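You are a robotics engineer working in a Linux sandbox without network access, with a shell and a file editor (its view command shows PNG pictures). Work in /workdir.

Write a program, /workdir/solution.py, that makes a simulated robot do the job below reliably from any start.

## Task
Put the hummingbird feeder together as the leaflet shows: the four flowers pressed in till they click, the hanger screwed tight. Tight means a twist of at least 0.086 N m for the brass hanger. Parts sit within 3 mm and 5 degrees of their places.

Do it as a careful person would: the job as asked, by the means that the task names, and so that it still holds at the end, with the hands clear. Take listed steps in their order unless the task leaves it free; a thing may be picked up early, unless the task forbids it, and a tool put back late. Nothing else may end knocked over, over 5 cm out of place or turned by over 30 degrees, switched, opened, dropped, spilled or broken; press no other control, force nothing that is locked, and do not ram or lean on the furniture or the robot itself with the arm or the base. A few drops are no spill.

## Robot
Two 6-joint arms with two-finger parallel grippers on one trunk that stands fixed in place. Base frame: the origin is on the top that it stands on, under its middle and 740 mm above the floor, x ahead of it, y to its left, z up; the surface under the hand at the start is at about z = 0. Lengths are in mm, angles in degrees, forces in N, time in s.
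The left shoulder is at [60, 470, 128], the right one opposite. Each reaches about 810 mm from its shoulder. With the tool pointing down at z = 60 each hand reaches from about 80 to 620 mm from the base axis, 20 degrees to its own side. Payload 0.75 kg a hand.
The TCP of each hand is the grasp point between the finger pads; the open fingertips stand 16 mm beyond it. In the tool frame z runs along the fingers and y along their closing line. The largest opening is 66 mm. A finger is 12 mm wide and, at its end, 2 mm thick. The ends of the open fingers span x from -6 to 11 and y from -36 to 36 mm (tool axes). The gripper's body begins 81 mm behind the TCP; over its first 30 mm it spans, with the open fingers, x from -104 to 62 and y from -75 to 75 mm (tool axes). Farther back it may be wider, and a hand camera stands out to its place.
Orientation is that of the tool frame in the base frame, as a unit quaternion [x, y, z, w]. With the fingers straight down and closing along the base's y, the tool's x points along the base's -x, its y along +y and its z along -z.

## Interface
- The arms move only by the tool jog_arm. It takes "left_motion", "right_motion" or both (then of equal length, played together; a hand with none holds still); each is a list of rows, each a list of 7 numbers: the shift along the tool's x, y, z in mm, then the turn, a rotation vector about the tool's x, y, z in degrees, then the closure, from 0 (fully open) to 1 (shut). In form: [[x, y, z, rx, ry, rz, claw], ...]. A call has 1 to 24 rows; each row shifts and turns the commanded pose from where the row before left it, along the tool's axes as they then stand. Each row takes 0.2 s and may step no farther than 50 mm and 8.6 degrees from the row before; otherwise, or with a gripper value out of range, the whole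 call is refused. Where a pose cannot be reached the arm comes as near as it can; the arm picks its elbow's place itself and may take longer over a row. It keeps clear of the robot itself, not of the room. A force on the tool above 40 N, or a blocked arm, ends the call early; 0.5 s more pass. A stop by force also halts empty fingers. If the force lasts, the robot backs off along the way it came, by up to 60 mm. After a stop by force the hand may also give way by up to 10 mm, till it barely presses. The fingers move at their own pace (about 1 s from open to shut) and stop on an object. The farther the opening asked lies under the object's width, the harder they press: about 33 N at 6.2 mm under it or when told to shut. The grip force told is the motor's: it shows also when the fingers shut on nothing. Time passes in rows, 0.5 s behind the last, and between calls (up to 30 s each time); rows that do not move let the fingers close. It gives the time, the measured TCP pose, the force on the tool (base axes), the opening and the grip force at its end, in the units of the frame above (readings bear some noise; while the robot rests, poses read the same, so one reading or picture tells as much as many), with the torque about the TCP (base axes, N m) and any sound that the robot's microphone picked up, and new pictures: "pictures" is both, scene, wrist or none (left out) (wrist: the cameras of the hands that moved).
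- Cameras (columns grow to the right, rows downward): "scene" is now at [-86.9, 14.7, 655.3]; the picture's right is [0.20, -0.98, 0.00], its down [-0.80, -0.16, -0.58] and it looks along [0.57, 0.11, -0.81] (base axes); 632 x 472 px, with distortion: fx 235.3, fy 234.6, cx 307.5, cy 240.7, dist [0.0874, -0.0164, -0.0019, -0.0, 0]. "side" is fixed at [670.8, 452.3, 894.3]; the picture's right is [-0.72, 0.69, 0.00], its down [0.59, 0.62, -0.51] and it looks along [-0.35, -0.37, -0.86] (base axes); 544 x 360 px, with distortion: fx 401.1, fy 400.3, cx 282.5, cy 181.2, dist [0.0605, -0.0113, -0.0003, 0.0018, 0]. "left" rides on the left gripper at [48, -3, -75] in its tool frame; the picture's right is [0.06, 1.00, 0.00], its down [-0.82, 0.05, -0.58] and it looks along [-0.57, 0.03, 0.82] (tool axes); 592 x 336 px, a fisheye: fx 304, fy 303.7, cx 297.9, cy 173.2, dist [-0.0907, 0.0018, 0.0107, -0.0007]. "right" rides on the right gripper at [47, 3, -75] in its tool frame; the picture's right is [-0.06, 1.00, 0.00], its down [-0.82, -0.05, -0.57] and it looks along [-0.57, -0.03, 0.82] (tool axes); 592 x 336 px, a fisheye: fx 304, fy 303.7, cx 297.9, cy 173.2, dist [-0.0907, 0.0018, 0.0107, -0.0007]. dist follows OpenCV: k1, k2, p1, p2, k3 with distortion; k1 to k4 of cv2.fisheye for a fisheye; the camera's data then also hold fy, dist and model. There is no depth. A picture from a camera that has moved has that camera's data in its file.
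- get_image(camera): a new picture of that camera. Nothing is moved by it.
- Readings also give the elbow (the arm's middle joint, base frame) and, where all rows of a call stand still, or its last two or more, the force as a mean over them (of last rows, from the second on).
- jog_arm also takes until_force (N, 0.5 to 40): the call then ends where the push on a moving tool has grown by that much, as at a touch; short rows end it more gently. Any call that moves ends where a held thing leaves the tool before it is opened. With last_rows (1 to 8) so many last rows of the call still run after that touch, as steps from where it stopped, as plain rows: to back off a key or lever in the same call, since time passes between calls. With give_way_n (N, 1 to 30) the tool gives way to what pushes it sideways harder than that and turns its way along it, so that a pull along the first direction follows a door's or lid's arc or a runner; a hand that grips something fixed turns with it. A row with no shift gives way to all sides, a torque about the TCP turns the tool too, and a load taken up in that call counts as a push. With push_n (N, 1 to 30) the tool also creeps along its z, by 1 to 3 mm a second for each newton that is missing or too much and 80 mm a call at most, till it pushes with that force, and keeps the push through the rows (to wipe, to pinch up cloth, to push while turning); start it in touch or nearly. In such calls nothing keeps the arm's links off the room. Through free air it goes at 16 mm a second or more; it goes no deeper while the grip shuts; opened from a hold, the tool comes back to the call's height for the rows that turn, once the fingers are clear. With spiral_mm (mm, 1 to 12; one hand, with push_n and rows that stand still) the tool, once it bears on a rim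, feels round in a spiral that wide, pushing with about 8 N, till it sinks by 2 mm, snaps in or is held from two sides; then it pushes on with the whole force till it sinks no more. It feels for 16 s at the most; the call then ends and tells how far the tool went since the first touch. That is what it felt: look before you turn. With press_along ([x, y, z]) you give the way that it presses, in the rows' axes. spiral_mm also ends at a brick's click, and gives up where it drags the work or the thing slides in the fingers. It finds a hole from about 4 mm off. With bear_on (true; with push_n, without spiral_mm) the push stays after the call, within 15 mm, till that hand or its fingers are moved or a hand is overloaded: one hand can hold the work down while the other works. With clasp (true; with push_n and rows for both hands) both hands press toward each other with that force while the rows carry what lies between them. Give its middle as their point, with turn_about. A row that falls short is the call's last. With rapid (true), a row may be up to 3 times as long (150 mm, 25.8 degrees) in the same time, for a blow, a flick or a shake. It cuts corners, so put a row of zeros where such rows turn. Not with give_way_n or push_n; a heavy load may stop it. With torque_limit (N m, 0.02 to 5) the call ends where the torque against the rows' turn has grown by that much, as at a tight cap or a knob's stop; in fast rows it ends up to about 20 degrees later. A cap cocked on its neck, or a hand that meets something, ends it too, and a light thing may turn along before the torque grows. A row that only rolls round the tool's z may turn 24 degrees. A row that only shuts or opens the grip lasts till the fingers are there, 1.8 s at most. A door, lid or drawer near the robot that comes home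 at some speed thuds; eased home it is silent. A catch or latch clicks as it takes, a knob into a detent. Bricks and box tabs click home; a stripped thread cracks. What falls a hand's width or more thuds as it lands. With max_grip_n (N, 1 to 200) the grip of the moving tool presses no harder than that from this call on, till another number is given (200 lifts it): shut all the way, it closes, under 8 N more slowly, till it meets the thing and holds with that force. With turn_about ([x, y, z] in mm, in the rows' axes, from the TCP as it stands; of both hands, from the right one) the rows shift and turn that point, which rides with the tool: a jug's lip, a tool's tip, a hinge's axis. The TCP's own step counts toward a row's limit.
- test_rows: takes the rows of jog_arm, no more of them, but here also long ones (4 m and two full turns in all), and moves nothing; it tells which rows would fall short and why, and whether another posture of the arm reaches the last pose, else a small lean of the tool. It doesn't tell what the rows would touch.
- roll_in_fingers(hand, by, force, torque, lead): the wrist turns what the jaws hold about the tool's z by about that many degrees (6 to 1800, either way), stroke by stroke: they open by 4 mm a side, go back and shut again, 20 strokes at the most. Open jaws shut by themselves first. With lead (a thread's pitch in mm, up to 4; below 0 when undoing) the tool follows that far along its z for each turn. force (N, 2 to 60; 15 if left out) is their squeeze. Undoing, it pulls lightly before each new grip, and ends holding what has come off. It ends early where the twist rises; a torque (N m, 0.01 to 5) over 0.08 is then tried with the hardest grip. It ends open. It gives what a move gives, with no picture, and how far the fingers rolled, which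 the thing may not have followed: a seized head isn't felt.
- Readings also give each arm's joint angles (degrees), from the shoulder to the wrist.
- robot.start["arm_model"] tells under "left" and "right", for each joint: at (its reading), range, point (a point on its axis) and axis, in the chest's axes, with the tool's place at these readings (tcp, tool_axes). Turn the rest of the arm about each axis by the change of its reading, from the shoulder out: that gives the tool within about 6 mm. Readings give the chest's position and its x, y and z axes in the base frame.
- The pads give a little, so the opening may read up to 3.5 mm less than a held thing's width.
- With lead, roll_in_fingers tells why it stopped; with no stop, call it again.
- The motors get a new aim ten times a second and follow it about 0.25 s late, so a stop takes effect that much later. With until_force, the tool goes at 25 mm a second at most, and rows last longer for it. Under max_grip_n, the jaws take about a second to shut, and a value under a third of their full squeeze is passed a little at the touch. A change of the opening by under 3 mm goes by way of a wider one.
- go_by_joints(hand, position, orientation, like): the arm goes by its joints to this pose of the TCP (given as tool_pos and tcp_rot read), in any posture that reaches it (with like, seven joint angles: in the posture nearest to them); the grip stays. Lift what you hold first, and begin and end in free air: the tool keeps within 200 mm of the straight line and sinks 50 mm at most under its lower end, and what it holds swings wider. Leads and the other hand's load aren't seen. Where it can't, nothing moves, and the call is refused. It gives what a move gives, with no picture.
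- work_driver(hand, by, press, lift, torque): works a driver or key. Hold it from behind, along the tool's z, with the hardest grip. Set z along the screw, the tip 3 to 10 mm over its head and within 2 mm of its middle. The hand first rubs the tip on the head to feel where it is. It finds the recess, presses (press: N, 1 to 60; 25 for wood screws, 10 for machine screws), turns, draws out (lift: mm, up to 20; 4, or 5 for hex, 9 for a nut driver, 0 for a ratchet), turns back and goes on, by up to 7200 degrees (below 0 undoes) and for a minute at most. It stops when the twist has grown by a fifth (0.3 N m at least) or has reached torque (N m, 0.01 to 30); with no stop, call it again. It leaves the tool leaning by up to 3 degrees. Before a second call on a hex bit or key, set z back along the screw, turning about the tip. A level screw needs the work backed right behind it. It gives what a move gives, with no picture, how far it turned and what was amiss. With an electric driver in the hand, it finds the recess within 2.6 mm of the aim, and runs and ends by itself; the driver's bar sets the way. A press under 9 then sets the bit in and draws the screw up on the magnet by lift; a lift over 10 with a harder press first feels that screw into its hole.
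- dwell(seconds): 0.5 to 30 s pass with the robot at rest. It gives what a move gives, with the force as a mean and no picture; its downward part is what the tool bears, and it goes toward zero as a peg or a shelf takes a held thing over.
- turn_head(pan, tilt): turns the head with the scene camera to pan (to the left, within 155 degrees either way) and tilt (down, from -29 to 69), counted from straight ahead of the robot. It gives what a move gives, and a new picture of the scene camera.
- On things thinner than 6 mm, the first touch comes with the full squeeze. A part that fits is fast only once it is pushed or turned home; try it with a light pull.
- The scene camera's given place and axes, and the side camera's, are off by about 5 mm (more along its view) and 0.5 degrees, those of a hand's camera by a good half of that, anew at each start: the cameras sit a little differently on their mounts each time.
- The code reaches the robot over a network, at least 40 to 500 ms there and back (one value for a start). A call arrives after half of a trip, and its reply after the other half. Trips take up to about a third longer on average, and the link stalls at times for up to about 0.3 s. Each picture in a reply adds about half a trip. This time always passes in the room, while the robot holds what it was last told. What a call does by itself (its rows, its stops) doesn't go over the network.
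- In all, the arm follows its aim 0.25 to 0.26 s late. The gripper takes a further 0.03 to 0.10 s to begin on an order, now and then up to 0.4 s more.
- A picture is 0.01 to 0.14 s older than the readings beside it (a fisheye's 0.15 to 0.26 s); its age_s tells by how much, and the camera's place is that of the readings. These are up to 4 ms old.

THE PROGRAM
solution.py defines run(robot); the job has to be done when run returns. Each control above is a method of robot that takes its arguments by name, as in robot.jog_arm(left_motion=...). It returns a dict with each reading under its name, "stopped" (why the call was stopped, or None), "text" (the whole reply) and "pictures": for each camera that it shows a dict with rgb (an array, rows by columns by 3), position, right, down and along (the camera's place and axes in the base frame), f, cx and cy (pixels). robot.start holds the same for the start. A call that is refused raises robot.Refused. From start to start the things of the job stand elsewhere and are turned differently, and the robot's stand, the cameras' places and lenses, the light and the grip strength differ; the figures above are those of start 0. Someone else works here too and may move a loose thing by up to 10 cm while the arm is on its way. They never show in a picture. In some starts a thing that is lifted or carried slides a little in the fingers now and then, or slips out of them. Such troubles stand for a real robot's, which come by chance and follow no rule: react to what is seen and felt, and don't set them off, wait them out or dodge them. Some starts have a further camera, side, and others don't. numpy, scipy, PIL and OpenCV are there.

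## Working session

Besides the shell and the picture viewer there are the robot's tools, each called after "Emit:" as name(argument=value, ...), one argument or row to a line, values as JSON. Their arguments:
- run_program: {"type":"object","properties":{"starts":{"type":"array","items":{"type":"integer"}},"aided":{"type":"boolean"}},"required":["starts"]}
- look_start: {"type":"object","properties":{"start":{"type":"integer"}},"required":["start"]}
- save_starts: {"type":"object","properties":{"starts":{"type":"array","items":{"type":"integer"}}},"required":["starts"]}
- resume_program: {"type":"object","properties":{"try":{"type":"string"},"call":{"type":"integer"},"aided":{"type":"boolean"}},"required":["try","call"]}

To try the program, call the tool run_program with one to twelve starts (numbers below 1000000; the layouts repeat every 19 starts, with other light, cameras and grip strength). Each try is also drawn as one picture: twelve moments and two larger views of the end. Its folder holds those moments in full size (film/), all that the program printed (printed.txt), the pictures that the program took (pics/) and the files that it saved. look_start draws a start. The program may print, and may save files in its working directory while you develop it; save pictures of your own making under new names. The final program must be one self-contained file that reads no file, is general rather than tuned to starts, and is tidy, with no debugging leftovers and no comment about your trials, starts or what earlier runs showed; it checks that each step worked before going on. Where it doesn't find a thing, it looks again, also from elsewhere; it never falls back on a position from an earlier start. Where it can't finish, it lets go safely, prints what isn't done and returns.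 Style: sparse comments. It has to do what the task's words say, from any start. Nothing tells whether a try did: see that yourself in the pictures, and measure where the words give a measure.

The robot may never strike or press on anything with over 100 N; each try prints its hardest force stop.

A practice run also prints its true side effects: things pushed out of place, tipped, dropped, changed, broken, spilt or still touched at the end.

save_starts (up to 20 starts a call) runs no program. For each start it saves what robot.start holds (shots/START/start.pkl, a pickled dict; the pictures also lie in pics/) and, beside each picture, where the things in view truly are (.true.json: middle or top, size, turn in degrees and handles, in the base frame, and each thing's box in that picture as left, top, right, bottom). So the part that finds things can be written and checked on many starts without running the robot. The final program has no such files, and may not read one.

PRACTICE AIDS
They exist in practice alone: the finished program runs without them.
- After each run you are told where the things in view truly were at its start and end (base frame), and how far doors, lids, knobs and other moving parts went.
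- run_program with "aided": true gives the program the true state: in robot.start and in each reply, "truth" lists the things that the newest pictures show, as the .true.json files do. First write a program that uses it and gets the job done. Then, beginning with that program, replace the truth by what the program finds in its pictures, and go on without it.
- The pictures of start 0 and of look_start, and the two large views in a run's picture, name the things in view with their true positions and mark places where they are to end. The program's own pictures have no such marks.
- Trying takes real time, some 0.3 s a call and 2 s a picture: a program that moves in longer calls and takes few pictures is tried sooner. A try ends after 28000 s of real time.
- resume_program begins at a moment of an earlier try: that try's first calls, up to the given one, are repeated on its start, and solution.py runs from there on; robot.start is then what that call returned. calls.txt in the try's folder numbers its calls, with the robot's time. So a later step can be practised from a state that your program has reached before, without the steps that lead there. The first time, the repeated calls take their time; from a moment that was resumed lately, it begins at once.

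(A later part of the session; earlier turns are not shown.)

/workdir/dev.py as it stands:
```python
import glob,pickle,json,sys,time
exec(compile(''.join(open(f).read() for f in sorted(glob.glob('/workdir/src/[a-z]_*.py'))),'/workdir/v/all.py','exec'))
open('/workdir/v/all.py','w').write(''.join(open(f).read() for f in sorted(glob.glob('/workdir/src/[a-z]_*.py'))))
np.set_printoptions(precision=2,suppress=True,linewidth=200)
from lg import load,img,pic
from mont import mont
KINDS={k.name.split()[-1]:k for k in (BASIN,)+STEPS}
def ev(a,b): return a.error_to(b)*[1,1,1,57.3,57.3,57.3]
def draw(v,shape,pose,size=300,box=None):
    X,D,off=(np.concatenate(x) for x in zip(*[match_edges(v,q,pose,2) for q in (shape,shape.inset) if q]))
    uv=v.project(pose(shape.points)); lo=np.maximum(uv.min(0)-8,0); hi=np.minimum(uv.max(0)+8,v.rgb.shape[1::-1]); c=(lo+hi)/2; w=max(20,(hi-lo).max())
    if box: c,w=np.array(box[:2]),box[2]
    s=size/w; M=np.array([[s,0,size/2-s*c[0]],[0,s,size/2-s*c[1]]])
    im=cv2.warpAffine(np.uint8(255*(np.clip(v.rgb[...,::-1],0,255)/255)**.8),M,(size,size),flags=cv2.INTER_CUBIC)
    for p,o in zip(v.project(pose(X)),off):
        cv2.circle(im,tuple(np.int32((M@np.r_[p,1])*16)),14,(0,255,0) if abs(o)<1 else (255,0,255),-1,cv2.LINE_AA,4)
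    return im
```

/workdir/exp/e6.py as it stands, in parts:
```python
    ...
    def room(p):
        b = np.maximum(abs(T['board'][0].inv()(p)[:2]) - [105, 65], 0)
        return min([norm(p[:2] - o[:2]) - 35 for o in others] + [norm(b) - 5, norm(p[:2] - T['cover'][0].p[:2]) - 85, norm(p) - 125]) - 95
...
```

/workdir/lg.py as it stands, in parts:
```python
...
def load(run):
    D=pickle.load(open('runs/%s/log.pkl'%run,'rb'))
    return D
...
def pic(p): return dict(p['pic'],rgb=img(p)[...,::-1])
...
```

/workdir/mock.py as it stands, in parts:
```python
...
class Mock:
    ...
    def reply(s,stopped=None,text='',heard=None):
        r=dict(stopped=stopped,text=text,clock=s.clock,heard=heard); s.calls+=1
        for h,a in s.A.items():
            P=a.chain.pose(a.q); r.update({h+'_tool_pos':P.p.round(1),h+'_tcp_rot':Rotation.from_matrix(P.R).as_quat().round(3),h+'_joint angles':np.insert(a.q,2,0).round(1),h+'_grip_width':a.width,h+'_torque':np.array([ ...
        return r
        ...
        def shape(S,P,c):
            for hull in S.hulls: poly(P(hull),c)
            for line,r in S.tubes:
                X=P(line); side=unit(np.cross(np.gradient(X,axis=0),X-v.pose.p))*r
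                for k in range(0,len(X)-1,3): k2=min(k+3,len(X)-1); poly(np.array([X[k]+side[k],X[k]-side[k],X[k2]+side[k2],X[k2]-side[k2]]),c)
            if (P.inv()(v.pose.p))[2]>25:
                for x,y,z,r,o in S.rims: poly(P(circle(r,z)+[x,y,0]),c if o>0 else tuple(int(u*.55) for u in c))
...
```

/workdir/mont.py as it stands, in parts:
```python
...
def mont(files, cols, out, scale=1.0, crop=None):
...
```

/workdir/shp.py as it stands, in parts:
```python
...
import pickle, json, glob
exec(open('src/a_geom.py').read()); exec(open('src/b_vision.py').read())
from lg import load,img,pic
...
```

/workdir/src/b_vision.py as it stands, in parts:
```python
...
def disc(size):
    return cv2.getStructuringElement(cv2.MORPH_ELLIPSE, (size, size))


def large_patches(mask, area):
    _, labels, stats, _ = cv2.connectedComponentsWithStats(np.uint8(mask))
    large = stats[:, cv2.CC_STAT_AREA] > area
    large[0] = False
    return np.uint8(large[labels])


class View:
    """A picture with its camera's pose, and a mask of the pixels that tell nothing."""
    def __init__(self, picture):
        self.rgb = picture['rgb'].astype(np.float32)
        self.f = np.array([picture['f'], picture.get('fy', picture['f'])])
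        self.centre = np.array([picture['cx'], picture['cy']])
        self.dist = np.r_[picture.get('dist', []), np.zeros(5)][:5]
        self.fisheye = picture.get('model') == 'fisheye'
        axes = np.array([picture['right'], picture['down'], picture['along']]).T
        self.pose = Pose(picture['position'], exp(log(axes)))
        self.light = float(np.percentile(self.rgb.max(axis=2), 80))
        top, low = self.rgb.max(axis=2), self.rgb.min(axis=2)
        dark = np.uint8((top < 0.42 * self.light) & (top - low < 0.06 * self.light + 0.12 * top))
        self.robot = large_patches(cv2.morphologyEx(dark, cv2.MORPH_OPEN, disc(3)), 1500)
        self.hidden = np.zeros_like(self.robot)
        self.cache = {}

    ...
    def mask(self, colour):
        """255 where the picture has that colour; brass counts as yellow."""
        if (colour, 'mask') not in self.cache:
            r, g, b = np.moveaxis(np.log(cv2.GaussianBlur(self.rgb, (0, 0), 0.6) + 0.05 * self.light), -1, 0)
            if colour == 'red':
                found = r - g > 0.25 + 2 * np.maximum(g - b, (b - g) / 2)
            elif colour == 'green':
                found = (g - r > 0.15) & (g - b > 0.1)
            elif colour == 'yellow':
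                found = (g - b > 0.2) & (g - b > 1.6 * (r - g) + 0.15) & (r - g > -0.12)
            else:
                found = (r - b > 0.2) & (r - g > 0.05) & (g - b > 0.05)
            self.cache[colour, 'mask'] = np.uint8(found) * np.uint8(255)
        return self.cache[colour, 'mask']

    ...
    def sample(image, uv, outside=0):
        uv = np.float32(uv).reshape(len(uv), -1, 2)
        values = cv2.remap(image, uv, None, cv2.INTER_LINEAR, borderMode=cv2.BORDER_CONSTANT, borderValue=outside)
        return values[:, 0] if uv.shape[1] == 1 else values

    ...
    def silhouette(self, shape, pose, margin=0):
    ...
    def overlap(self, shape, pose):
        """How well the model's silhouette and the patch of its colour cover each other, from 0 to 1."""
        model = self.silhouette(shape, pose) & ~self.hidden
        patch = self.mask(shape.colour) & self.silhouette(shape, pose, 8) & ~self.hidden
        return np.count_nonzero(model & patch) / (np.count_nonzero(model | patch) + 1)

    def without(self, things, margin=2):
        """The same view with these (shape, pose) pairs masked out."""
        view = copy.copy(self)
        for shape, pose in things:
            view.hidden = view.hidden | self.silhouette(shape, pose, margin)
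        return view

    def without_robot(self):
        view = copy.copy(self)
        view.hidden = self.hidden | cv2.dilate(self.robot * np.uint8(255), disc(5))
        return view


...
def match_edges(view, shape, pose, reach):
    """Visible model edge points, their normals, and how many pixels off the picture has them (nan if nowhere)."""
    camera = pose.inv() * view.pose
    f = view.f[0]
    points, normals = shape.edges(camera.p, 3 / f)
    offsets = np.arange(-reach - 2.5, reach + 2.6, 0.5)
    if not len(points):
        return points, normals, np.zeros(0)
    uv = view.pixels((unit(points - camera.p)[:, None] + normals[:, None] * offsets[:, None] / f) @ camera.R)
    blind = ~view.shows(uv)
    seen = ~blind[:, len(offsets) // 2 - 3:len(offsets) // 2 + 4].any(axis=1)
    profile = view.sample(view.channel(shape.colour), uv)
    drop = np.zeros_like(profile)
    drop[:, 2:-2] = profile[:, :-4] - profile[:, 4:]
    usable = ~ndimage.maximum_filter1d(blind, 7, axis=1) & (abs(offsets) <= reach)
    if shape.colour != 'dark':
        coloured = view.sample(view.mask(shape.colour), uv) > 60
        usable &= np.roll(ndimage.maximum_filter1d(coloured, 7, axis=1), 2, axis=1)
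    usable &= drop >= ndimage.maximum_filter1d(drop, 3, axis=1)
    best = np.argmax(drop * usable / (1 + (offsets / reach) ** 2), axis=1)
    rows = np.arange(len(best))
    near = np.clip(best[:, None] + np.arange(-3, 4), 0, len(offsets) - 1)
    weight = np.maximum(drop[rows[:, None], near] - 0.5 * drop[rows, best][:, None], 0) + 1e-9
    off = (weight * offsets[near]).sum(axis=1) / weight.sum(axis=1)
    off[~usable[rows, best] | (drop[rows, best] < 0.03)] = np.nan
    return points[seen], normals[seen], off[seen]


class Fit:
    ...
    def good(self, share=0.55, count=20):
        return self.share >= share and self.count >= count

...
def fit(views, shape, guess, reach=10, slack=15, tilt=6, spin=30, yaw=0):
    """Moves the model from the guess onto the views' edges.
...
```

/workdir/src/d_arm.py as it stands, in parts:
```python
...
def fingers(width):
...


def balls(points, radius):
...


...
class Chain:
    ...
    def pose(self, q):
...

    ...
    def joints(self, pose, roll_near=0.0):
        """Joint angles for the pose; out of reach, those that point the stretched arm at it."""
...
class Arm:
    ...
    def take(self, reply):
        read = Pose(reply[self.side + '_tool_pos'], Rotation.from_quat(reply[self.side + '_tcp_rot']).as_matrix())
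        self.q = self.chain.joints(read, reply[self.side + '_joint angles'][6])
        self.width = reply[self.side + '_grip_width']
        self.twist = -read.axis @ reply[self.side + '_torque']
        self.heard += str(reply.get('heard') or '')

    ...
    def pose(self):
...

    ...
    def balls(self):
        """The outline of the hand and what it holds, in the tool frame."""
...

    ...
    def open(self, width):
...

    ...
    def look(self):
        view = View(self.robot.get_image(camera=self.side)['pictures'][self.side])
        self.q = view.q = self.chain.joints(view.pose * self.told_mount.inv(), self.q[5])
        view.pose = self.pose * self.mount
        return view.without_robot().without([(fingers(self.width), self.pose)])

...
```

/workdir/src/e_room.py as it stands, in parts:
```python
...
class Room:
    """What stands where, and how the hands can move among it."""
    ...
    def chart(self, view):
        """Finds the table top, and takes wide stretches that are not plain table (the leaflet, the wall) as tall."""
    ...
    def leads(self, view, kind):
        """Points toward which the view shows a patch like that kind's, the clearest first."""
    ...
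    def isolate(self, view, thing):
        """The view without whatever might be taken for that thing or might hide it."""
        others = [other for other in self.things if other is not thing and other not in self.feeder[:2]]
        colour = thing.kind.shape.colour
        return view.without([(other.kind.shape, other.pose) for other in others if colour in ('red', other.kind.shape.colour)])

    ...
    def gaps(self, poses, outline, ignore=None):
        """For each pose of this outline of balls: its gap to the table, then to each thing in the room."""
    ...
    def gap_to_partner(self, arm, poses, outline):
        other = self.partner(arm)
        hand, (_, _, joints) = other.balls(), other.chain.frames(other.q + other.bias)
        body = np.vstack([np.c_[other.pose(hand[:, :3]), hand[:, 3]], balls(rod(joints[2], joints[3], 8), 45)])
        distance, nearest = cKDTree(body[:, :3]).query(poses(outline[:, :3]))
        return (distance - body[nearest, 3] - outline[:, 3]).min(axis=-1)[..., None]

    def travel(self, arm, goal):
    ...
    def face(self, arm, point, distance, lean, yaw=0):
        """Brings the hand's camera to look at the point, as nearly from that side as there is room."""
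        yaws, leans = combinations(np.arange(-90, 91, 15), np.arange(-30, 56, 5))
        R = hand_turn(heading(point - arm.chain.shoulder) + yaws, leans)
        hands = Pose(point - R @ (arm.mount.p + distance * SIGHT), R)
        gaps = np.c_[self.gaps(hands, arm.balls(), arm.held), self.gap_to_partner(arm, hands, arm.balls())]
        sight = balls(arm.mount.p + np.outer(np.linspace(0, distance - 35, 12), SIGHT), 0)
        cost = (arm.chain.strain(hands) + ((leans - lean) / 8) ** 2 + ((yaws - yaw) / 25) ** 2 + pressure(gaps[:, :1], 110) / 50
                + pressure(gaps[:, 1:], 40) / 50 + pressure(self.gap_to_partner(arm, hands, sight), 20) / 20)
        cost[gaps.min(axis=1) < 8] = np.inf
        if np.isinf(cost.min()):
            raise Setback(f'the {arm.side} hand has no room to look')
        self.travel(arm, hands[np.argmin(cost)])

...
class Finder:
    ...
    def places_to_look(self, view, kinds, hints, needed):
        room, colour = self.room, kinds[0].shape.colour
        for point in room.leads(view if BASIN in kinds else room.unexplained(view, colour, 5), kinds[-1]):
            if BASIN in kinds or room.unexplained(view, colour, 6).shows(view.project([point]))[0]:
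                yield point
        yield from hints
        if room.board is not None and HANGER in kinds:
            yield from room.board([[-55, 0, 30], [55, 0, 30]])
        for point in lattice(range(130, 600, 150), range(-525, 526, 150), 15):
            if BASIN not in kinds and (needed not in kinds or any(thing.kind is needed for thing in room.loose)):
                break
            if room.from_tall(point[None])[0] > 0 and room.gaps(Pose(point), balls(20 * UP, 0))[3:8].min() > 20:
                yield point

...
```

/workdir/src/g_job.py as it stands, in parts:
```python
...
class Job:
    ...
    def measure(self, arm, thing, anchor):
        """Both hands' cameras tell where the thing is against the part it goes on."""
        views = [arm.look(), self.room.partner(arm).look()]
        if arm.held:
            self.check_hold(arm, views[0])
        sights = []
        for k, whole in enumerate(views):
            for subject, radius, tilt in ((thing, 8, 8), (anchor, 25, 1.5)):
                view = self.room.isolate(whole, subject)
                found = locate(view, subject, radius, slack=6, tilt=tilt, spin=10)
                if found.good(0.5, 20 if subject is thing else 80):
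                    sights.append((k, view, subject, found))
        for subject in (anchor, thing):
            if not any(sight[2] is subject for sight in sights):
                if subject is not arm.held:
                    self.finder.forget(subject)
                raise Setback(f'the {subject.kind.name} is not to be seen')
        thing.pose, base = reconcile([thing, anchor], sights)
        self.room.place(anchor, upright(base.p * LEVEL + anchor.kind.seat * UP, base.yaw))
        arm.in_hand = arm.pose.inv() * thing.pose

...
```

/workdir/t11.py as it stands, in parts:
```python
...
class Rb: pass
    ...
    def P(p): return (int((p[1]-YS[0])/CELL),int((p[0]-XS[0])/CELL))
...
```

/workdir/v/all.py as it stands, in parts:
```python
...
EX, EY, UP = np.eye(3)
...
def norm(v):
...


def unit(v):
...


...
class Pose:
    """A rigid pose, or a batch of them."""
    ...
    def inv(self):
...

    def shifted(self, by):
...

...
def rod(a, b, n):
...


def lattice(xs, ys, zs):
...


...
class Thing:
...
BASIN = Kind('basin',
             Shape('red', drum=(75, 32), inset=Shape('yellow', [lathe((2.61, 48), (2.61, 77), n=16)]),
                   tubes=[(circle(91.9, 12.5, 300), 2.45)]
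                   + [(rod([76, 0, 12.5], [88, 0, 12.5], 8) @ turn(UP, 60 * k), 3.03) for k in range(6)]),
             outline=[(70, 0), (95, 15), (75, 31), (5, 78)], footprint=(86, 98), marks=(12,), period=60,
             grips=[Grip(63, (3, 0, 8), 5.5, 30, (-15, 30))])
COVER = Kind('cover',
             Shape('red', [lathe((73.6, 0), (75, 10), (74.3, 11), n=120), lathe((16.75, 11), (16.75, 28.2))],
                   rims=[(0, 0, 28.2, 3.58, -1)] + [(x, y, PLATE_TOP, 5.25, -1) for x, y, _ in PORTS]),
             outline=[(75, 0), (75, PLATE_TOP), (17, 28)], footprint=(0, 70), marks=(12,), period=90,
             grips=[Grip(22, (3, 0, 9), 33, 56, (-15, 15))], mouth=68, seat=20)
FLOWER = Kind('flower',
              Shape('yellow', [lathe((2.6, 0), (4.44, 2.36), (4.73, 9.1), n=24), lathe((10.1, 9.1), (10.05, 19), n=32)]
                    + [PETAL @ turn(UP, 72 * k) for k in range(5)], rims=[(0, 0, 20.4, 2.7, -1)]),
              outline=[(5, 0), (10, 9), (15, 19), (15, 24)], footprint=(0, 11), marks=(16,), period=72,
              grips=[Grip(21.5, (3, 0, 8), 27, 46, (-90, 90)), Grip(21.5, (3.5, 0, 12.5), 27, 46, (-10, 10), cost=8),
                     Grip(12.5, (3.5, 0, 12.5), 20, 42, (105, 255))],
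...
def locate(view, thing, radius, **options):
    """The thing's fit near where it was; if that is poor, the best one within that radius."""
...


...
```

View /workdir/v/a.png

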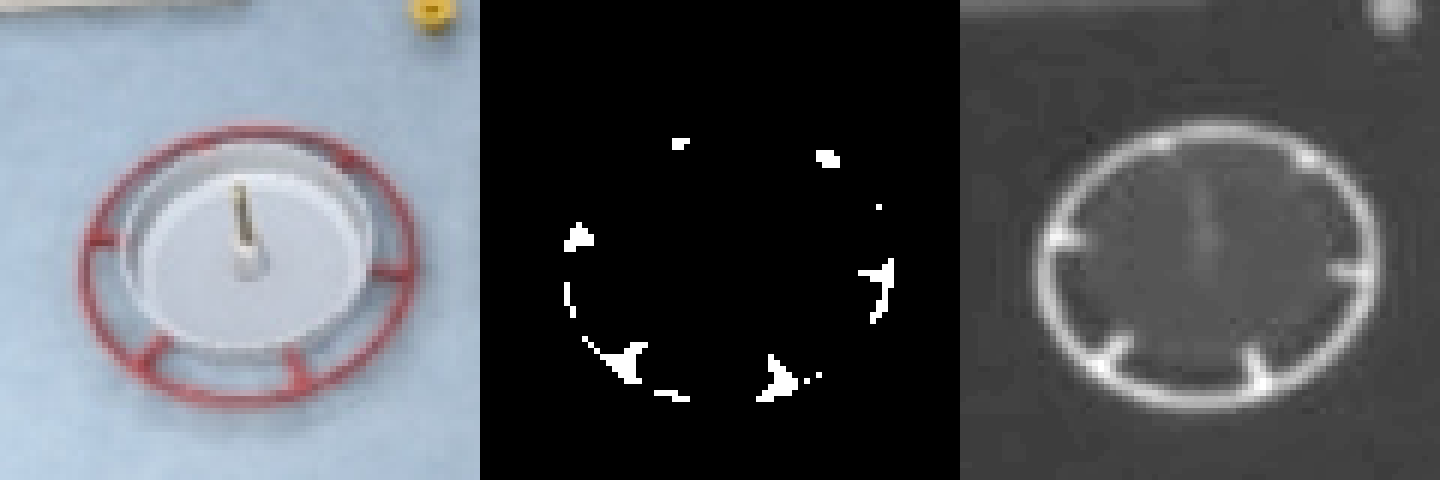

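```bash
cd /workdir; python3 - <<'E'
def sub(p,*pairs):
    s=open(p).read()
    for a,b in pairs:
        assert a in s,(p,a); s=s.replace(a,b)
    open(p,'w').write(s)
sub('src/b_vision.py',
("""                found = r - g > 0.25 + 2 * np.maximum(g - b, (b - g) / 2)
""","""                thin = cv2.morphologyEx(r - g, cv2.MORPH_TOPHAT, disc(7))
                found = (r - g > 0.25 + 2 * np.maximum(g - b, (b - g) / 2)) | (thin > 0.13) & (r > g) & (g - b < 0.04)
"""),
("""        self.robot = large_patches(cv2.morphologyEx(dark, cv2.MORPH_OPEN, disc(3)), 1500)
""","""        self.robot = large_patches(cv2.morphologyEx(dark, cv2.MORPH_OPEN, disc(3)), 1500) * np.uint8(255)
"""),
("cv2.dilate(self.robot * np.uint8(255), disc(5))","cv2.dilate(self.robot, disc(5))"),
("""        coloured = view.sample""","""        seen &= view.sample(view.robot, uv[:, len(offsets) // 2 - 3]) < 128
        coloured = view.sample"""),
("""        model = self.silhouette(shape, pose) & ~self.hidden
""","""        model = self.silhouette(shape, pose) & ~self.hidden & ~self.robot
"""))
sub('src/d_arm.py',
("self.chain.joints(read, reply[self.side + '_joint angles'][6])","self.chain.joints(read)"),
("self.chain.joints(view.pose * self.told_mount.inv(), self.q[5])","self.chain.joints(view.pose * self.told_mount.inv())"),
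("return view.without_robot().without(","return view.without("))
sub('src/e_room.py',
("""        body = np.vstack([np.c_[other.pose(hand[:, :3]), hand[:, 3]], balls(rod(joints[2], joints[3], 8), 45)])
""","""        body = np.vstack([np.c_[other.pose(hand[:, :3]), hand[:, 3]], balls(rod(joints[2], joints[3], 8), 45)])
        if other.held:
            body = np.vstack([body - [0, 0, sinking, 0] for sinking in (0, 20, 40)])
"""),
("""        for point in lattice(range(130, 600, 150), range(-525, 526, 150), 15):
""","""        for point in sorted(lattice(range(150, 601, 150), range(-450, 451, 150), 15), key=lambda p: norm(p - 300 * EX)):
"""),
("cost[gaps.min(axis=1) < 8] = np.inf","cost[(gaps.min(axis=1) < 8) | (gaps[:, -1] < 25)] = np.inf"))
sub('src/g_job.py',
("""            for subject, radius, tilt in ((thing, 8, 8), (anchor, 25, 1.5)):
                view = self.room.isolate(whole, subject)
                found = locate(view, subject, radius, slack=6, tilt=tilt, spin=10)
                if found.good(0.5, 20 if subject is thing else 80):
                    sights.append((k, view, subject, found))
""","""            view = self.room.isolate(whole, anchor)
            found, shift = locate(view, anchor, 25, slack=6, tilt=1.5, spin=10), np.zeros(3)
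            if found.good(0.5, 80):
                sights.append((k, view, anchor, found))
                shift = (found.pose.p - anchor.pose.p) * (k or not arm.held)
            view = self.room.isolate(whole, thing)
            found = locate(view, Thing(thing.kind, thing.pose.shifted(shift)), 8, slack=6, tilt=8, spin=10)
            if found.good(0.5, 20):
                sights.append((k, view, thing, found))
"""))
E
cat > t16.py <<'E'
# refit logged flower fits in partner views
from dev import *
ims=[]
for run in ('013_start42','013_start44','013_start45'):
    D=load(run)
    for n,e in enumerate(D['pics']):
        F={f[0]:f for f in e['fits']}
        if 'flower' in F and 'cover' in F:
            v=View(pic(e)); v.pose=Pose(**F['cover'][2]); tool=v.pose*Pose(**e['mount'][e['h']]).inv(); v=v.without([(fingers(e['r'][e['h']+'_grip_width']),tool)])
            T={k:[t for t in e['truth'] if k in t['name']] for k in ('flower','cover')}; C=Pose(**F['cover'][1]); P=Pose(**F['flower'][1])
            tc=np.array(T['cover'][0]['centre']); tf=min(T['flower'],key=lambda t:norm(t['centre']-P.p)); tf=np.array(tf['centre'])
            c=fit([v.without([(FLOWER.shape,P)])],COVER.shape,C,slack=6,tilt=1.5,spin=10); sh=c.pose(COVER.shape.middle)-tc
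            f=fit([v],FLOWER.shape,P.shifted(tf+sh-P(FLOWER.shape.middle)),slack=6,tilt=8,spin=10); e_=f.pose(FLOWER.shape.middle)-tf-sh; s=unit(f.pose.p-v.pose.p)
            print(run[-2:],n,e['h'],'cover %.2f/%d'%(c.share,c.count),'flower %.2f/%d'%(f.share,f.count),'rel err',e_,'along %.1f across'%(e_@s),e_-s*(e_@s),'tilt %.1f'%f.pose.tilt); ims.append(draw(v,FLOWER.shape,f.pose,220))
mont(ims,8,'v/a.png',1)
D=load('013_start39'); v=View(pic(D['pics'][2])).without_robot(); room=Room([]); room.chart(v); print(room.leads(v,BASIN))
E
python3 t16.py; python3 t11.py | cut -c1-130
```

```text
42 41 right cover 0.86/216 flower 0.94/74 rel err [ 0.77 -0.09  0.98] along -0.9 across [0.81 0.29 0.18] tilt 1.7
42 42 left cover 0.77/129 flower 0.72/31 rel err [ 0.48 -3.51 -1.12] along 3.4 across [ 1.44 -0.34 -0.58] tilt 3.5
42 43 right cover 0.91/223 flower 0.91/73 rel err [ 0.39 -0.53  0.91] along -1.0 across [ 0.46 -0.11 -0.02] tilt 1.7
42 44 left cover 0.76/123 flower 0.45/17 rel err [ 1.   -1.51 -0.03] along 1.2 across [ 1.31 -0.43  0.23] tilt 1.5
42 45 right cover 0.91/226 flower 0.86/68 rel err [ 0.41 -1.39  1.85] along -2.2 across [ 0.55 -0.52 -0.18] tilt 1.5
42 46 left cover 0.77/121 flower 0.38/16 rel err [ 1.71 -1.42 -0.72] along 1.0 across [ 1.99 -0.45 -0.44] tilt 2.1
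42 47 right cover 0.91/221 flower 0.99/91 rel err [ 1.23 -1.31  2.78] along -3.0 across [ 1.36 -0.38 -0.06] tilt 1.9
42 48 left cover 0.81/128 flower 0.61/25 rel err [ 1.29 -3.19 -0.9 ] along 2.9 across [ 2.04 -0.55 -0.13] tilt 2.2
44 47 right cover 0.93/210 flower 0.90/69 rel err [ 0.8  -0.58  1.72] along -1.7 across [0.96 0.16 0.17] tilt 1.9
44 48 left cover 0.87/200 flower 0.51/23 rel err [-0.59 -5.48 -1.51] along 5.7 across [ 0.83 -0.21 -0.04] tilt 3.0
44 49 right cover 0.95/198 flower 0.74/59 rel err [ 0.22 -0.15  1.48] along -1.4 across [0.3  0.45 0.24] tilt 6.4
44 50 left cover 0.89/186 flower 0.62/26 rel err [ 0.4  -1.66 -0.8 ] along 1.7 across [ 0.8  -0.12 -0.26] tilt 3.3
44 51 right cover 0.94/191 flower 0.88/68 rel err [ 0.88 -0.32  1.97] along -1.9 across [1.05 0.34 0.23] tilt 5.2
44 52 left cover 0.85/182 flower 0.78/32 rel err [-0.   -3.29 -1.43] along 3.5 across [ 0.87 -0.12 -0.34] tilt 4.1
44 53 right cover 0.94/199 flower 0.85/64 rel err [ 0.87 -0.57  2.32] along -2.3 across [1.02 0.37 0.24] tilt 1.8
44 54 left cover 0.87/178 flower 0.67/28 rel err [-0.63 -4.92 -1.63] along 5.2 across [ 0.6  -0.17  0.05] tilt 0.2
44 55 right cover 0.95/195 flower 0.74/58 rel err [ 0.44 -0.1   1.43] along -1.3 across [0.53 0.45 0.25] tilt 1.4
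44 56 left cover 0.83/177 flower 0.67/28 rel err [-0.74 -4.37 -1.  ] along 4.5 across [ 0.33 -0.23  0.42] tilt 2.9
44 57 right cover 0.92/183 flower 0.85/64 rel err [ 0.7  -0.96  1.97] along -2.1 across [ 0.83 -0.08  0.02] tilt 2.0
44 58 left cover 0.85/174 flower 0.76/34 rel err [-0.21 -2.23 -0.86] along 2.4 across [ 0.37 -0.08 -0.05] tilt 1.6
44 59 right cover 0.91/209 flower 0.95/81 rel err [0.11 0.18 3.23] along -3.0 across [0.29 1.1  0.37] tilt 1.1
44 60 left cover 0.87/180 flower 0.68/30 rel err [-0.27  0.21 -0.4 ] along 0.0 across [-0.26  0.22 -0.4 ] tilt 2.6
45 58 right cover 0.95/129 flower 0.93/76 rel err [-0.69  0.21  0.44] along -0.4 across [-0.64  0.39  0.13] tilt 0.3
45 59 left cover 0.96/137 flower 0.81/35 rel err [-2.09 -2.96 -0.94] along 3.6 across [-0.82  0.2   0.32] tilt 2.1
45 60 right cover 0.95/126 flower 0.90/75 rel err [-0.24  0.18  1.47] along -1.2 across [-0.1   0.76  0.41] tilt 1.7
45 61 left cover 0.85/124 flower 0.63/33 rel err [-2.08 -3.18 -0.95] along 3.8 across [-0.81  0.05  0.56] tilt 1.1
45 62 right cover 0.92/121 flower 0.93/75 rel err [-1.4   0.09  0.56] along -0.6 across [-1.32  0.39  0.04] tilt 1.3
45 63 left cover 0.92/132 flower 0.57/29 rel err [-1.72 -2.11 -0.87] along 2.7 across [-0.82  0.2   0.25] tilt 3.0
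45 64 right cover 0.97/127 flower 0.90/74 rel err [-0.72  0.32  0.02] along 0.0 across [-0.73  0.3   0.07] tilt 0.6
45 65 left cover 0.94/126 flower 0.68/30 rel err [0.7  1.68 0.28] along -1.8 across [ 0.11  0.15 -0.42] tilt 2.6
45 66 right cover 0.93/127 flower 0.87/72 rel err [-1.53  0.62  0.14] along 0.0 across [-1.53  0.62  0.14] tilt 0.4
45 67 left cover 0.90/121 flower 0.73/38 rel err [-1.85 -3.27 -1.46] along 4.0 across [-0.49  0.15  0.1 ] tilt 1.1
45 68 right cover 0.89/128 flower 0.94/79 rel err [ 4.01 -1.42 -3.23] along 2.6 across [ 3.71 -2.64 -0.91] tilt 2.2
45 69 left cover 0.90/129 flower 0.67/35 rel err [-0.39  0.54 -0.31] along -0.2 across [-0.46  0.37 -0.39] tilt 4.2
45 70 right cover 0.78/102 flower 0.90/74 rel err [-1.12 -1.31 -3.06] along 1.9 across [-1.35 -2.21 -1.37] tilt 0.8
45 71 left cover 0.92/133 flower 0.66/33 rel err [-1.33 -1.42 -1.03] along 2.1 across [-0.64  0.34 -0.2 ] tilt 2.6
45 72 right cover 0.94/129 flower 0.89/75 rel err [-1.33  1.96  0.07] along 0.8 across [-1.4   1.59  0.72] tilt 1.3
45 73 left cover 0.97/138 flower 0.62/32 rel err [-0.39  0.85 -0.34] along -0.5 across [-0.55  0.46 -0.52] tilt 2.7
45 74 right cover 0.93/122 flower 0.85/70 rel err [-0.39  0.63  0.95] along -0.6 across [-0.33  0.9   0.46] tilt 1.7
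45 75 left cover 0.94/133 flower 0.69/36 rel err [-1.39 -0.95 -0.5 ] along 1.5 across [-0.9   0.31  0.08] tilt 1.6
45 76 right cover 0.89/132 flower 0.35/33 rel err [ 3.75  0.7  -5.72] along 5.7 across [ 3.21 -1.98 -0.71] tilt 20.9
45 77 left cover 0.92/131 flower 0.47/23 rel err [ 0.3   0.27 -0.38] along -0.2 across [ 0.24  0.13 -0.45] tilt 3.7
45 78 right cover 0.81/110 flower 0.89/74 rel err [ 1.29 -0.75 -2.36] along 1.8 across [ 1.09 -1.63 -0.76] tilt 2.0
45 79 left cover 0.92/133 flower 0.60/31 rel err [-0.51 -1.85 -0.53] along 2.0 across [ 0.15 -0.18  0.26] tilt 3.6
45 80 right cover 0.97/132 flower 0.88/73 rel err [-1.2   0.2   0.44] along -0.4 across [-1.16  0.4   0.08] tilt 1.0
45 81 left cover 0.89/124 flower 0.86/37 rel err [-0.42  0.14  0.37] along -0.1 across [-0.46  0.03  0.32] tilt 2.8
45 82 right cover 0.93/123 flower 0.94/77 rel err [ 0.83 -0.44  1.29] along -1.3 across [0.96 0.14 0.19] tilt 2.7
45 83 left cover 0.90/131 flower 0.56/29 rel err [0.76 0.62 0.77] along -1.1 across [ 0.41 -0.31  0.34] tilt 0.2
45 84 right cover 0.96/127 flower 0.91/75 rel err [-0.46  0.23  0.46] along -0.3 across [-0.42  0.39  0.16] tilt 0.2
45 85 left cover 0.94/135 flower 0.88/37 rel err [-0.82 -1.1  -0.64] along 1.5 across [-0.35  0.17 -0.09] tilt 0.4
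45 86 right cover 0.96/129 flower 0.91/75 rel err [-1.03  0.39  0.31] along -0.2 across [-1.01  0.49  0.14] tilt 0.8
45 87 left cover 0.91/127 flower 0.81/34 rel err [-0.54 -0.97 -0.62] along 1.3 across [-0.13  0.11 -0.14] tilt 2.1
45 88 right cover 0.88/134 flower 0.24/20 rel err [ 3.05  3.27 -8.78] along 9.5 across [ 2.08 -1.36 -0.52] tilt 14.5
45 89 left cover 0.90/127 flower 0.58/30 rel err [-0.64 -1.04 -0.45] along 1.3 across [-0.21  0.04  0.08] tilt 2.2
45 90 right cover 0.80/107 flower 0.94/79 rel err [-1.96 -2.43 -3.69] along 1.8 across [-2.16 -3.3  -2.17] tilt 1.4
45 91 left cover 0.93/131 flower 0.77/33 rel err [-2.46 -3.17 -1.39] along 4.1 across [-1.07  0.33  0.2 ] tilt 2.5
45 92 right cover 0.94/130 flower 0.93/78 rel err [-1.3   0.96  0.86] along -0.4 across [-1.25  1.17  0.51] tilt 1.1
45 93 left cover 0.92/127 flower 0.74/31 rel err [-1.49 -1.4  -0.25] along 1.8 across [-0.88  0.15  0.44] tilt 4.3
45 94 right cover 0.94/127 flower 0.89/73 rel err [-1.34  0.38  0.35] along -0.3 across [-1.31  0.52  0.11] tilt 0.4
45 95 left cover 0.94/130 flower 0.83/34 rel err [-2.04 -4.17 -1.68] along 4.9 across [-0.41  0.07  0.2 ] tilt 1.0
45 96 right cover 0.70/135 flower 0.16/15 rel err [0.19 1.25 0.44] along 0.4 across [0.13 1.04 0.74] tilt 6.7
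45 97 left cover 0.89/129 flower 0.64/32 rel err [-1.71 -0.83 -0.01] along 1.3 across [-1.3   0.26  0.5 ] tilt 1.2
45 98 right cover 0.74/133 flower 0.15/14 rel err [-0.66  1.25  1.12] along -0.3 across [-0.62  1.42  0.89] tilt 6.0
45 99 left cover 0.92/126 flower 0.83/35 rel err [-1.39 -0.37 -0.1 ] along 0.8 across [-1.12  0.33  0.21] tilt 2.1
45 100 right cover 0.89/129 flower 0.94/76 rel err [-0.53  1.16  0.17] along 0.3 across [-0.57  1.02  0.44] tilt 1.2
45 101 left cover 0.90/128 flower 0.84/36 rel err [-1.07 -1.11 -1.17] along 1.8 across [-0.48  0.41 -0.52] tilt 1.9
45 102 right cover 0.92/122 flower 0.89/76 rel err [-0.66  0.52  0.96] along -0.7 across [-0.58  0.84  0.39] tilt 0.5
45 103 left cover 0.90/129 flower 0.72/31 rel err [-1.53 -1.53 -0.44] along 2.0 across [-0.88  0.18  0.34] tilt 2.8
45 104 right cover 0.96/132 flower 0.94/79 rel err [-2.05  0.84  1.06] along -0.7 across [-1.96  1.2   0.44] tilt 1.7
45 105 left cover 0.89/124 flower 0.88/37 rel err [-1.13 -0.12  0.46] along 0.3 across [-1.03  0.14  0.57] tilt 3.3
45 106 right cover 0.79/106 flower 0.90/74 rel err [-1.96 -0.95 -2.46] along 1.4 across [-2.12 -1.66 -1.25] tilt 1.5
45 107 left cover 0.92/133 flower 0.63/32 rel err [-1.47 -1.29 -0.93] along 2.0 across [-0.82  0.38 -0.14] tilt 1.7
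45 108 right cover 0.98/142 flower 0.93/78 rel err [-0.4  -3.17  2.18] along -3.3 across [-0.11 -1.84 -0.82] tilt 0.1
45 109 left cover 0.93/138 flower 0.59/29 rel err [-2.24 -3.94 -1.11] along 4.5 across [-0.78 -0.11  0.81] tilt 1.4
[array([345.,  78.,  12.]), array([276., 456.,  12.])]
19 board (array([-0.38,  4.53]), np.float64(0.4)) t 0.3 basin 2 ['0:8'] cover 1 ['0:13'] d cup 1 ['0:11'] anger 7 ['0:9'] lower 5 
21 board (array([6.74, 0.24]), np.float64(-0.2)) t 0.1 basin 3 ['0:9'] cover 1 ['0:8'] d cup 3 ['0:10'] anger 9 ['4:15'] lower 8 [
22 board (array([ 2.81, -4.99]), np.float64(0.5)) t 0.2 basin 2 ['0:3'] cover 1 ['0:7'] d cup 1 ['0:1'] anger 7 ['4:10'] lower 5 [
23 board (array([7.11, 0.72]), np.float64(0.5)) t 0.1 basin 2 ['0:5'] cover 1 ['0:4'] d cup 1 ['0:6'] anger 9 ['4:33'] lower 9 ['1
24 board (array([12.2 ,  8.23]), np.float64(-0.4)) t 0.1 basin 2 ['0:11'] cover 1 ['0:6'] d cup 1 ['0:12'] anger 9 ['7:12'] lower 
26 board (array([  6.05, -13.08]), np.float64(-0.2)) t 0.1 basin 2 ['0:11'] cover 1 ['0:13'] d cup 1 ['0:11'] anger 9 ['4:23'] low
29 board (array([-3.14, -3.85]), np.float64(-0.1)) t 0.1 basin 2 ['0:7'] cover 1 ['0:12'] d cup 1 ['0:2'] anger 9 ['0:6'] lower 5 
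31 board (array([-11.99,  -3.06]), np.float64(0.3)) t 0.1 basin 2 ['0:9'] cover 1 ['0:16'] d cup 1 ['0:9'] anger 9 ['4:4'] lower 6
32 board (array([-0.14, -4.61]), np.float64(-0.1)) t 0.1 basin 2 ['0:4'] cover 1 ['0:6'] d cup 1 ['0:1'] anger 9 ['1:7'] lower 6 [
34 board (array([7.9 , 7.36]), np.float64(-0.2)) t 0.1 basin 2 ['0:13'] cover 1 ['0:10'] d cup 1 ['0:10'] anger 9 ['3:8'] lower 7 
35 board (array([-14.,   8.]), np.float64(0.0)) t 0.1 basin 2 ['0:9'] cover 1 ['0:13'] d cup 1 ['0:3'] anger 9 ['5:21'] lower 6 ['
37 board (array([  5.73, -10.91]), np.float64(0.2)) t 0.1 basin 2 ['0:9'] cover 1 ['0:9'] d cup 1 ['0:8'] anger 9 ['0:14'] lower 5
```

```bash
cd /workdir; cut -c1-260 runs/013_start45/notes.txt | sed -n '/mount right/,/accept/p' | grep -v "locate\|line_up" | sed 's/(true[^)]*([^)]*)[^)]*)//g; s/(true.*//' | cut -c1-170 | head -70; python3 show.py runs/013_start45 62 63 68 69 70 76 96 97 98
```

```text
[139 185s p57]  mount right <238.9 54.9 23.0 y0 t0.0> <239.3 56.4 52.9 y-105 t170.0>
[141 193s p57]   travel -> right <239.5 57.0 79.6 y-105 t169.7> err [-1.1  0.6  3.2  0.6 -0.1  0.2] [70.6 36.3 64.6  2.7 68.8 -2.4]
[142 198s p57]   travel -> left <296.8 190.5 106.6 y68 t140.0> err [-0.4 -1.  -1.4  0.1 -0.4 -0.3] [ -28.9    3.3  120.4  -47.8   61.8 -251.5]
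[142 198s p57]   enter right cover<225.5 8.8 20.0 y74 t0.0> <48.0 0.0 12.0 y-74 t0.0>
[144 198s p59]      check_hold -> p58 flower fit<237.4 54.9 51.3 y166 t0.9> 0.92/76 in hand <7.3 -0.1 29.1 y90 t170.3> w 26.80
[144 198s p59]     measure -> flower<238.0 55.3 50.7 y166 t1.0> cover<226.0 7.9 20.0 y74 t0.0> rel <48.9 1.6 30.7 y92 t1.0>  
[145 200s p59]     line -> right <239.7 56.4 66.5 y-105 t170.3> err [-0.6 -1.6 -2.2 -0.3  0.1  0. ] F [-2.7 -4.5  1.2]
[147 200s p61]      check_hold -> p60 flower fit<238.8 51.3 35.0 y166 t1.4> 0.94/77 in hand <7.7 -0.1 28.8 y89 t169.2> w 26.80
[147 200s p61]     measure -> flower<239.3 52.2 34.4 y165 t0.7> cover<226.1 8.1 20.0 y75 t0.0> rel <46.0 -1.6 14.4 y90 t0.7>  
[150 204s p61]     nudge -> right [-0.8  3.   1.6] [ 1.8  2.3 -3. ]
[152 204s p63]      check_hold -> p62 flower fit<240.5 56.5 33.1 y166 t0.9> 0.93/77 in hand <7.0 -0.1 29.4 y89 t170.5> w 26.80
[152 204s p63]     measure -> flower<240.8 56.7 33.0 y166 t1.1> cover<225.8 7.6 20.0 y74 t0.0> rel <51.3 -1.0 13.0 y91 t1.1>  
[153 206s p63]     line -> right <239.6 56.3 66.3 y-105 t170.7> err [ 1.1  0.2  1.3 -0.  -0.  -0.1] F [-2.6 -9.1 -0.3]
[155 206s p65]      check_hold -> p64 flower fit<240.3 53.4 38.1 y165 t1.0> 0.93/77 in hand <7.2 -0.3 29.3 y89 t169.9> w 26.80
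[155 206s p65]     measure -> flower<240.6 53.7 37.6 y165 t1.0> cover<226.2 7.9 20.0 y75 t0.0> rel <48.0 -2.1 17.6 y90 t1.0>  
[158 210s p65]     nudge -> right [-1.8  1.1 -1.6] [-0.9  0.6  1.5]
[160 210s p67]      check_hold -> p66 flower fit<237.9 54.4 37.8 y165 t1.1> 0.86/71 in hand <7.2 -0.1 29.4 y89 t169.5> w 26.80
[160 210s p67]     measure -> flower<238.4 55.1 37.5 y165 t1.2> cover<226.6 8.0 20.0 y75 t0.0> rel <48.5 0.7 17.5 y90 t1.2>  
[163 214s p67]     nudge -> right [ 0.8 -0.  -1.5] [ 0.3 -0.8  0.7]
[164 216s p67]    dip -> right 11.51 [  0.4  -1.2 -10.1] F [-2.5 -6.7  0.5]
[166 216s p69]     check_hold -> p68 flower fit<238.5 51.9 28.6 y165 t2.8> 0.92/76 in hand <7.9 -0.2 28.5 y89 t168.9> w 26.80
[166 216s p69]    measure -> flower<238.5 51.2 26.5 y167 t4.7> cover<224.1 8.4 20.0 y75 t0.0> rel <45.1 -2.7 6.5 y92 t4.7>  
[169 217s p71]      check_hold -> p70 flower fit<238.5 53.5 33.6 y165 t1.4> 0.88/73 in hand <7.6 0.0 28.8 y90 t169.9> w 26.80
[169 217s p71]     measure -> flower<238.6 52.5 31.3 y166 t1.6> cover<225.1 8.0 20.0 y75 t0.0> rel <46.5 -1.1 11.3 y91 t1.6>  
[170 219s p71]     line -> right <239.7 58.2 68.0 y-106 t170.2> err [-0.1  0.5 -4.1 -0.3  0.1 -0.1] F [ 3.  10.3 -0.5]
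[172 219s p73]      check_hold -> p72 flower fit<238.6 56.0 33.8 y165 t1.4> 0.92/77 in hand <6.9 -0.0 29.5 y89 t170.8> w 26.80
[172 219s p73]     measure -> flower<239.0 56.1 33.6 y165 t0.7> cover<226.0 6.9 20.0 y75 t0.0> rel <50.9 0.1 13.6 y90 t0.7>  
[173 220s p73]     line -> right <239.2 55.5 66.4 y-106 t170.3> err [ 0.2  0.3 -2.3 -0.3  0.5  0.1] F [ 3.7 11.1 -0.7]
[175 220s p75]      check_hold -> p74 flower fit<238.3 52.4 34.4 y165 t1.9> 0.86/71 in hand <7.6 0.0 28.9 y90 t169.6> w 26.80
[175 220s p75]     measure -> flower<238.6 53.0 34.1 y165 t1.3> cover<225.9 7.2 20.0 y75 t0.0> rel <47.5 -0.5 14.1 y90 t1.3>  
[176 222s p75]     nudge -> right [-0.1  1.3  1.9] [-0.2 -0.2 -2.1]
[177 224s p75]    dip -> right 8.12 [-2.2 -0.6 -5.5] F [-1.8 -7.2  0.3]
[179 224s p77]     check_hold -> p76 flower fit<236.5 50.7 29.3 y165 t2.6> 0.95/77 in hand <7.9 -0.1 28.5 y89 t168.7> w 26.80
[179 224s p77]    measure -> flower<236.5 50.1 27.2 y167 t5.4> cover<224.0 7.6 20.0 y73 t0.0> rel <44.3 0.4 7.2 y94 t5.4>  
[182 225s p79]      check_hold -> p78 flower fit<236.8 50.6 32.0 y165 t1.8> 0.90/74 in hand <7.8 -0.1 28.7 y90 t169.3> w 26.80
[182 225s p79]     measure -> flower<236.9 50.0 30.0 y165 t0.6> cover<225.0 6.6 20.0 y74 t0.0> rel <45.0 0.5 10.0 y91 t0.6>  
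[183 227s p79]     line -> right <240.5 56.3 67.6 y-106 t170.1> err [-0.6 -0.3 -1.5 -0.1 -0.1  0.1] F [-3.4 -4.6 -2.2]
[185 227s p81]      check_hold -> p80 flower fit<239.3 53.5 36.0 y165 t1.2> 0.93/78 in hand <7.0 -0.1 29.5 y89 t170.7> w 26.80
[185 227s p81]     measure -> flower<239.6 53.5 35.8 y165 t0.6> cover<225.8 5.5 20.0 y75 t0.0> rel <49.9 -0.8 15.8 y90 t0.6>  
[188 231s p81]     nudge -> right [-0.4 -1.1  0.2] [ 0.6 -1.1 -0.2]
[189 233s p81]    dip -> right 9.78 [ 0.3 -3.1 -2.8] F [-1.8 -5.9 -0.1]
[191 233s p83]     check_hold -> p82 flower fit<239.7 48.4 33.9 y165 t3.0> 0.94/78 in hand <7.9 -0.1 28.7 y90 t168.6> w 26.80
[191 233s p83]    measure -> flower<240.1 48.7 33.4 y165 t2.8> cover<225.2 5.9 20.0 y75 t0.0> rel <45.2 -3.3 13.4 y90 t2.8>  
[194 235s p85]      check_hold -> p84 flower fit<241.7 50.5 40.5 y165 t0.6> 0.94/76 in hand <7.4 -0.2 29.1 y89 t169.9> w 26.80
[194 235s p85]     measure -> flower<242.0 50.7 39.7 y165 t0.5> cover<225.5 5.8 20.0 y75 t0.0> rel <47.6 -4.2 19.7 y90 t0.5>  
[195 236s p85]     line -> right <238.4 55.4 66.7 y-106 t170.0> err [ 0.6 -0.2  1.  -0.1 -0.1  0.1] F [ 3.9  9.6 -0.8]
[197 236s p87]      check_hold -> p86 flower fit<238.3 52.7 37.9 y165 t1.1> 0.93/77 in hand <7.0 0.1 29.4 y89 t170.8> w 26.80
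[197 236s p87]     measure -> flower<238.7 52.6 37.6 y165 t0.5> cover<225.6 5.3 20.0 y75 t0.0> rel <49.0 -0.2 17.6 y90 t0.5>  
[200 240s p87]     nudge -> right [-0.8  0.3 -1.6] [-1.5 -0.2  0.3]
[201 242s p87]    dip -> right 11.56 [ -2.5  -0.2 -10.1] F [-0.8 -5.   0.2]
[203 242s p89]     check_hold -> p88 flower fit<236.1 50.3 29.1 y165 t2.1> 0.89/74 in hand <8.0 -0.2 28.4 y89 t168.8> w 26.80
[203 242s p89]    measure -> flower<235.9 49.5 26.8 y167 t4.7> cover<223.8 6.8 20.0 y74 t0.0> rel <44.3 0.4 6.8 y93 t4.7>  
[206 244s p91]      check_hold -> p90 flower fit<236.0 52.4 35.7 y165 t1.4> 0.93/78 in hand <7.0 0.0 29.4 y89 t170.6> w 26.80
[206 244s p91]     measure -> flower<236.3 51.4 34.1 y166 t1.8> cover<224.4 6.7 20.0 y74 t0.0> rel <46.2 0.8 14.1 y92 t1.8>  
[209 248s p91]     nudge -> right [1.4 1.2 1.9] [-0.8  0.2 -1.3]
[211 248s p93]      check_hold -> p92 flower fit<236.8 53.2 36.7 y165 t1.4> 0.93/78 in hand <7.1 0.0 29.3 y89 t170.5> w 26.80
[211 248s p93]     measure -> flower<237.4 53.2 36.3 y165 t1.2> cover<225.5 5.4 20.0 y75 t0.0> rel <49.2 0.9 16.3 y90 t1.2>  
[214 252s p93]     nudge -> right [ 0.6 -1.8 -0.3] [-0.1  1.1  0.4]
[216 252s p95]      check_hold -> p94 flower fit<238.0 51.6 36.9 y165 t0.9> 0.95/80 in hand <7.2 -0.0 29.2 y89 t170.4> w 26.80
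[216 252s p95]     measure -> flower<238.3 51.5 36.8 y164 t0.8> cover<225.6 5.2 20.0 y75 t0.0> rel <48.0 -0.4 16.8 y89 t0.8>  
[219 256s p95]     nudge -> right [-0.3 -0.3 -0.8] [-0.2 -0.5  1.3]
[220 258s p95]    dip -> right 10.76 [-0.3 -0.8 -6.6] F [-0.8 -2.7  2.6]
[222 258s p97]     check_hold -> p96 flower fit<237.9 49.1 30.8 y165 t1.7> 0.94/78 in hand <7.9 -0.1 28.6 y89 t168.7> w 26.80
[222 258s p97]    measure -> flower<237.5 47.0 27.8 y165 t2.0> cover<225.3 8.2 20.0 y75 t0.0> rel <40.6 -1.4 7.8 y91 t2.0>  
[225 259s p99]      check_hold -> p98 flower fit<238.2 49.7 36.7 y165 t0.2> 0.92/76 in hand <7.6 -0.2 28.9 y89 t169.5> w 26.80
[225 259s p99]     measure -> flower<237.6 47.1 33.3 y165 t3.3> cover<225.4 8.7 20.0 y74 t0.0> rel <40.3 -1.4 13.3 y91 t3.3>  
[226 261s p99]     line -> right <240.8 63.0 68.8 y-106 t172.9> err [-0.8 -0.7  3.7  0.6 -0.4 -0.3] F [-2.5 -9.6 -1.5]
[228 261s p101]      check_hold -> p100 flower fit<240.0 58.0 43.0 y165 t2.8> 0.94/78 in hand <7.5 -0.2 29.0 y89 t169.5> w 26.80
[228 261s p101]     measure -> flower<240.4 58.2 42.3 y164 t2.9> cover<225.0 5.0 20.0 y74 t0.0> rel <55.4 -0.1 22.3 y90 t2.9>  
[229 263s p101]     line -> right <239.8 54.2 66.6 y-106 t169.5> err [-0.  -0.6 -2.1 -0.5  0.1  0. ] F [ 3.8 10.1 -1.1]
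```

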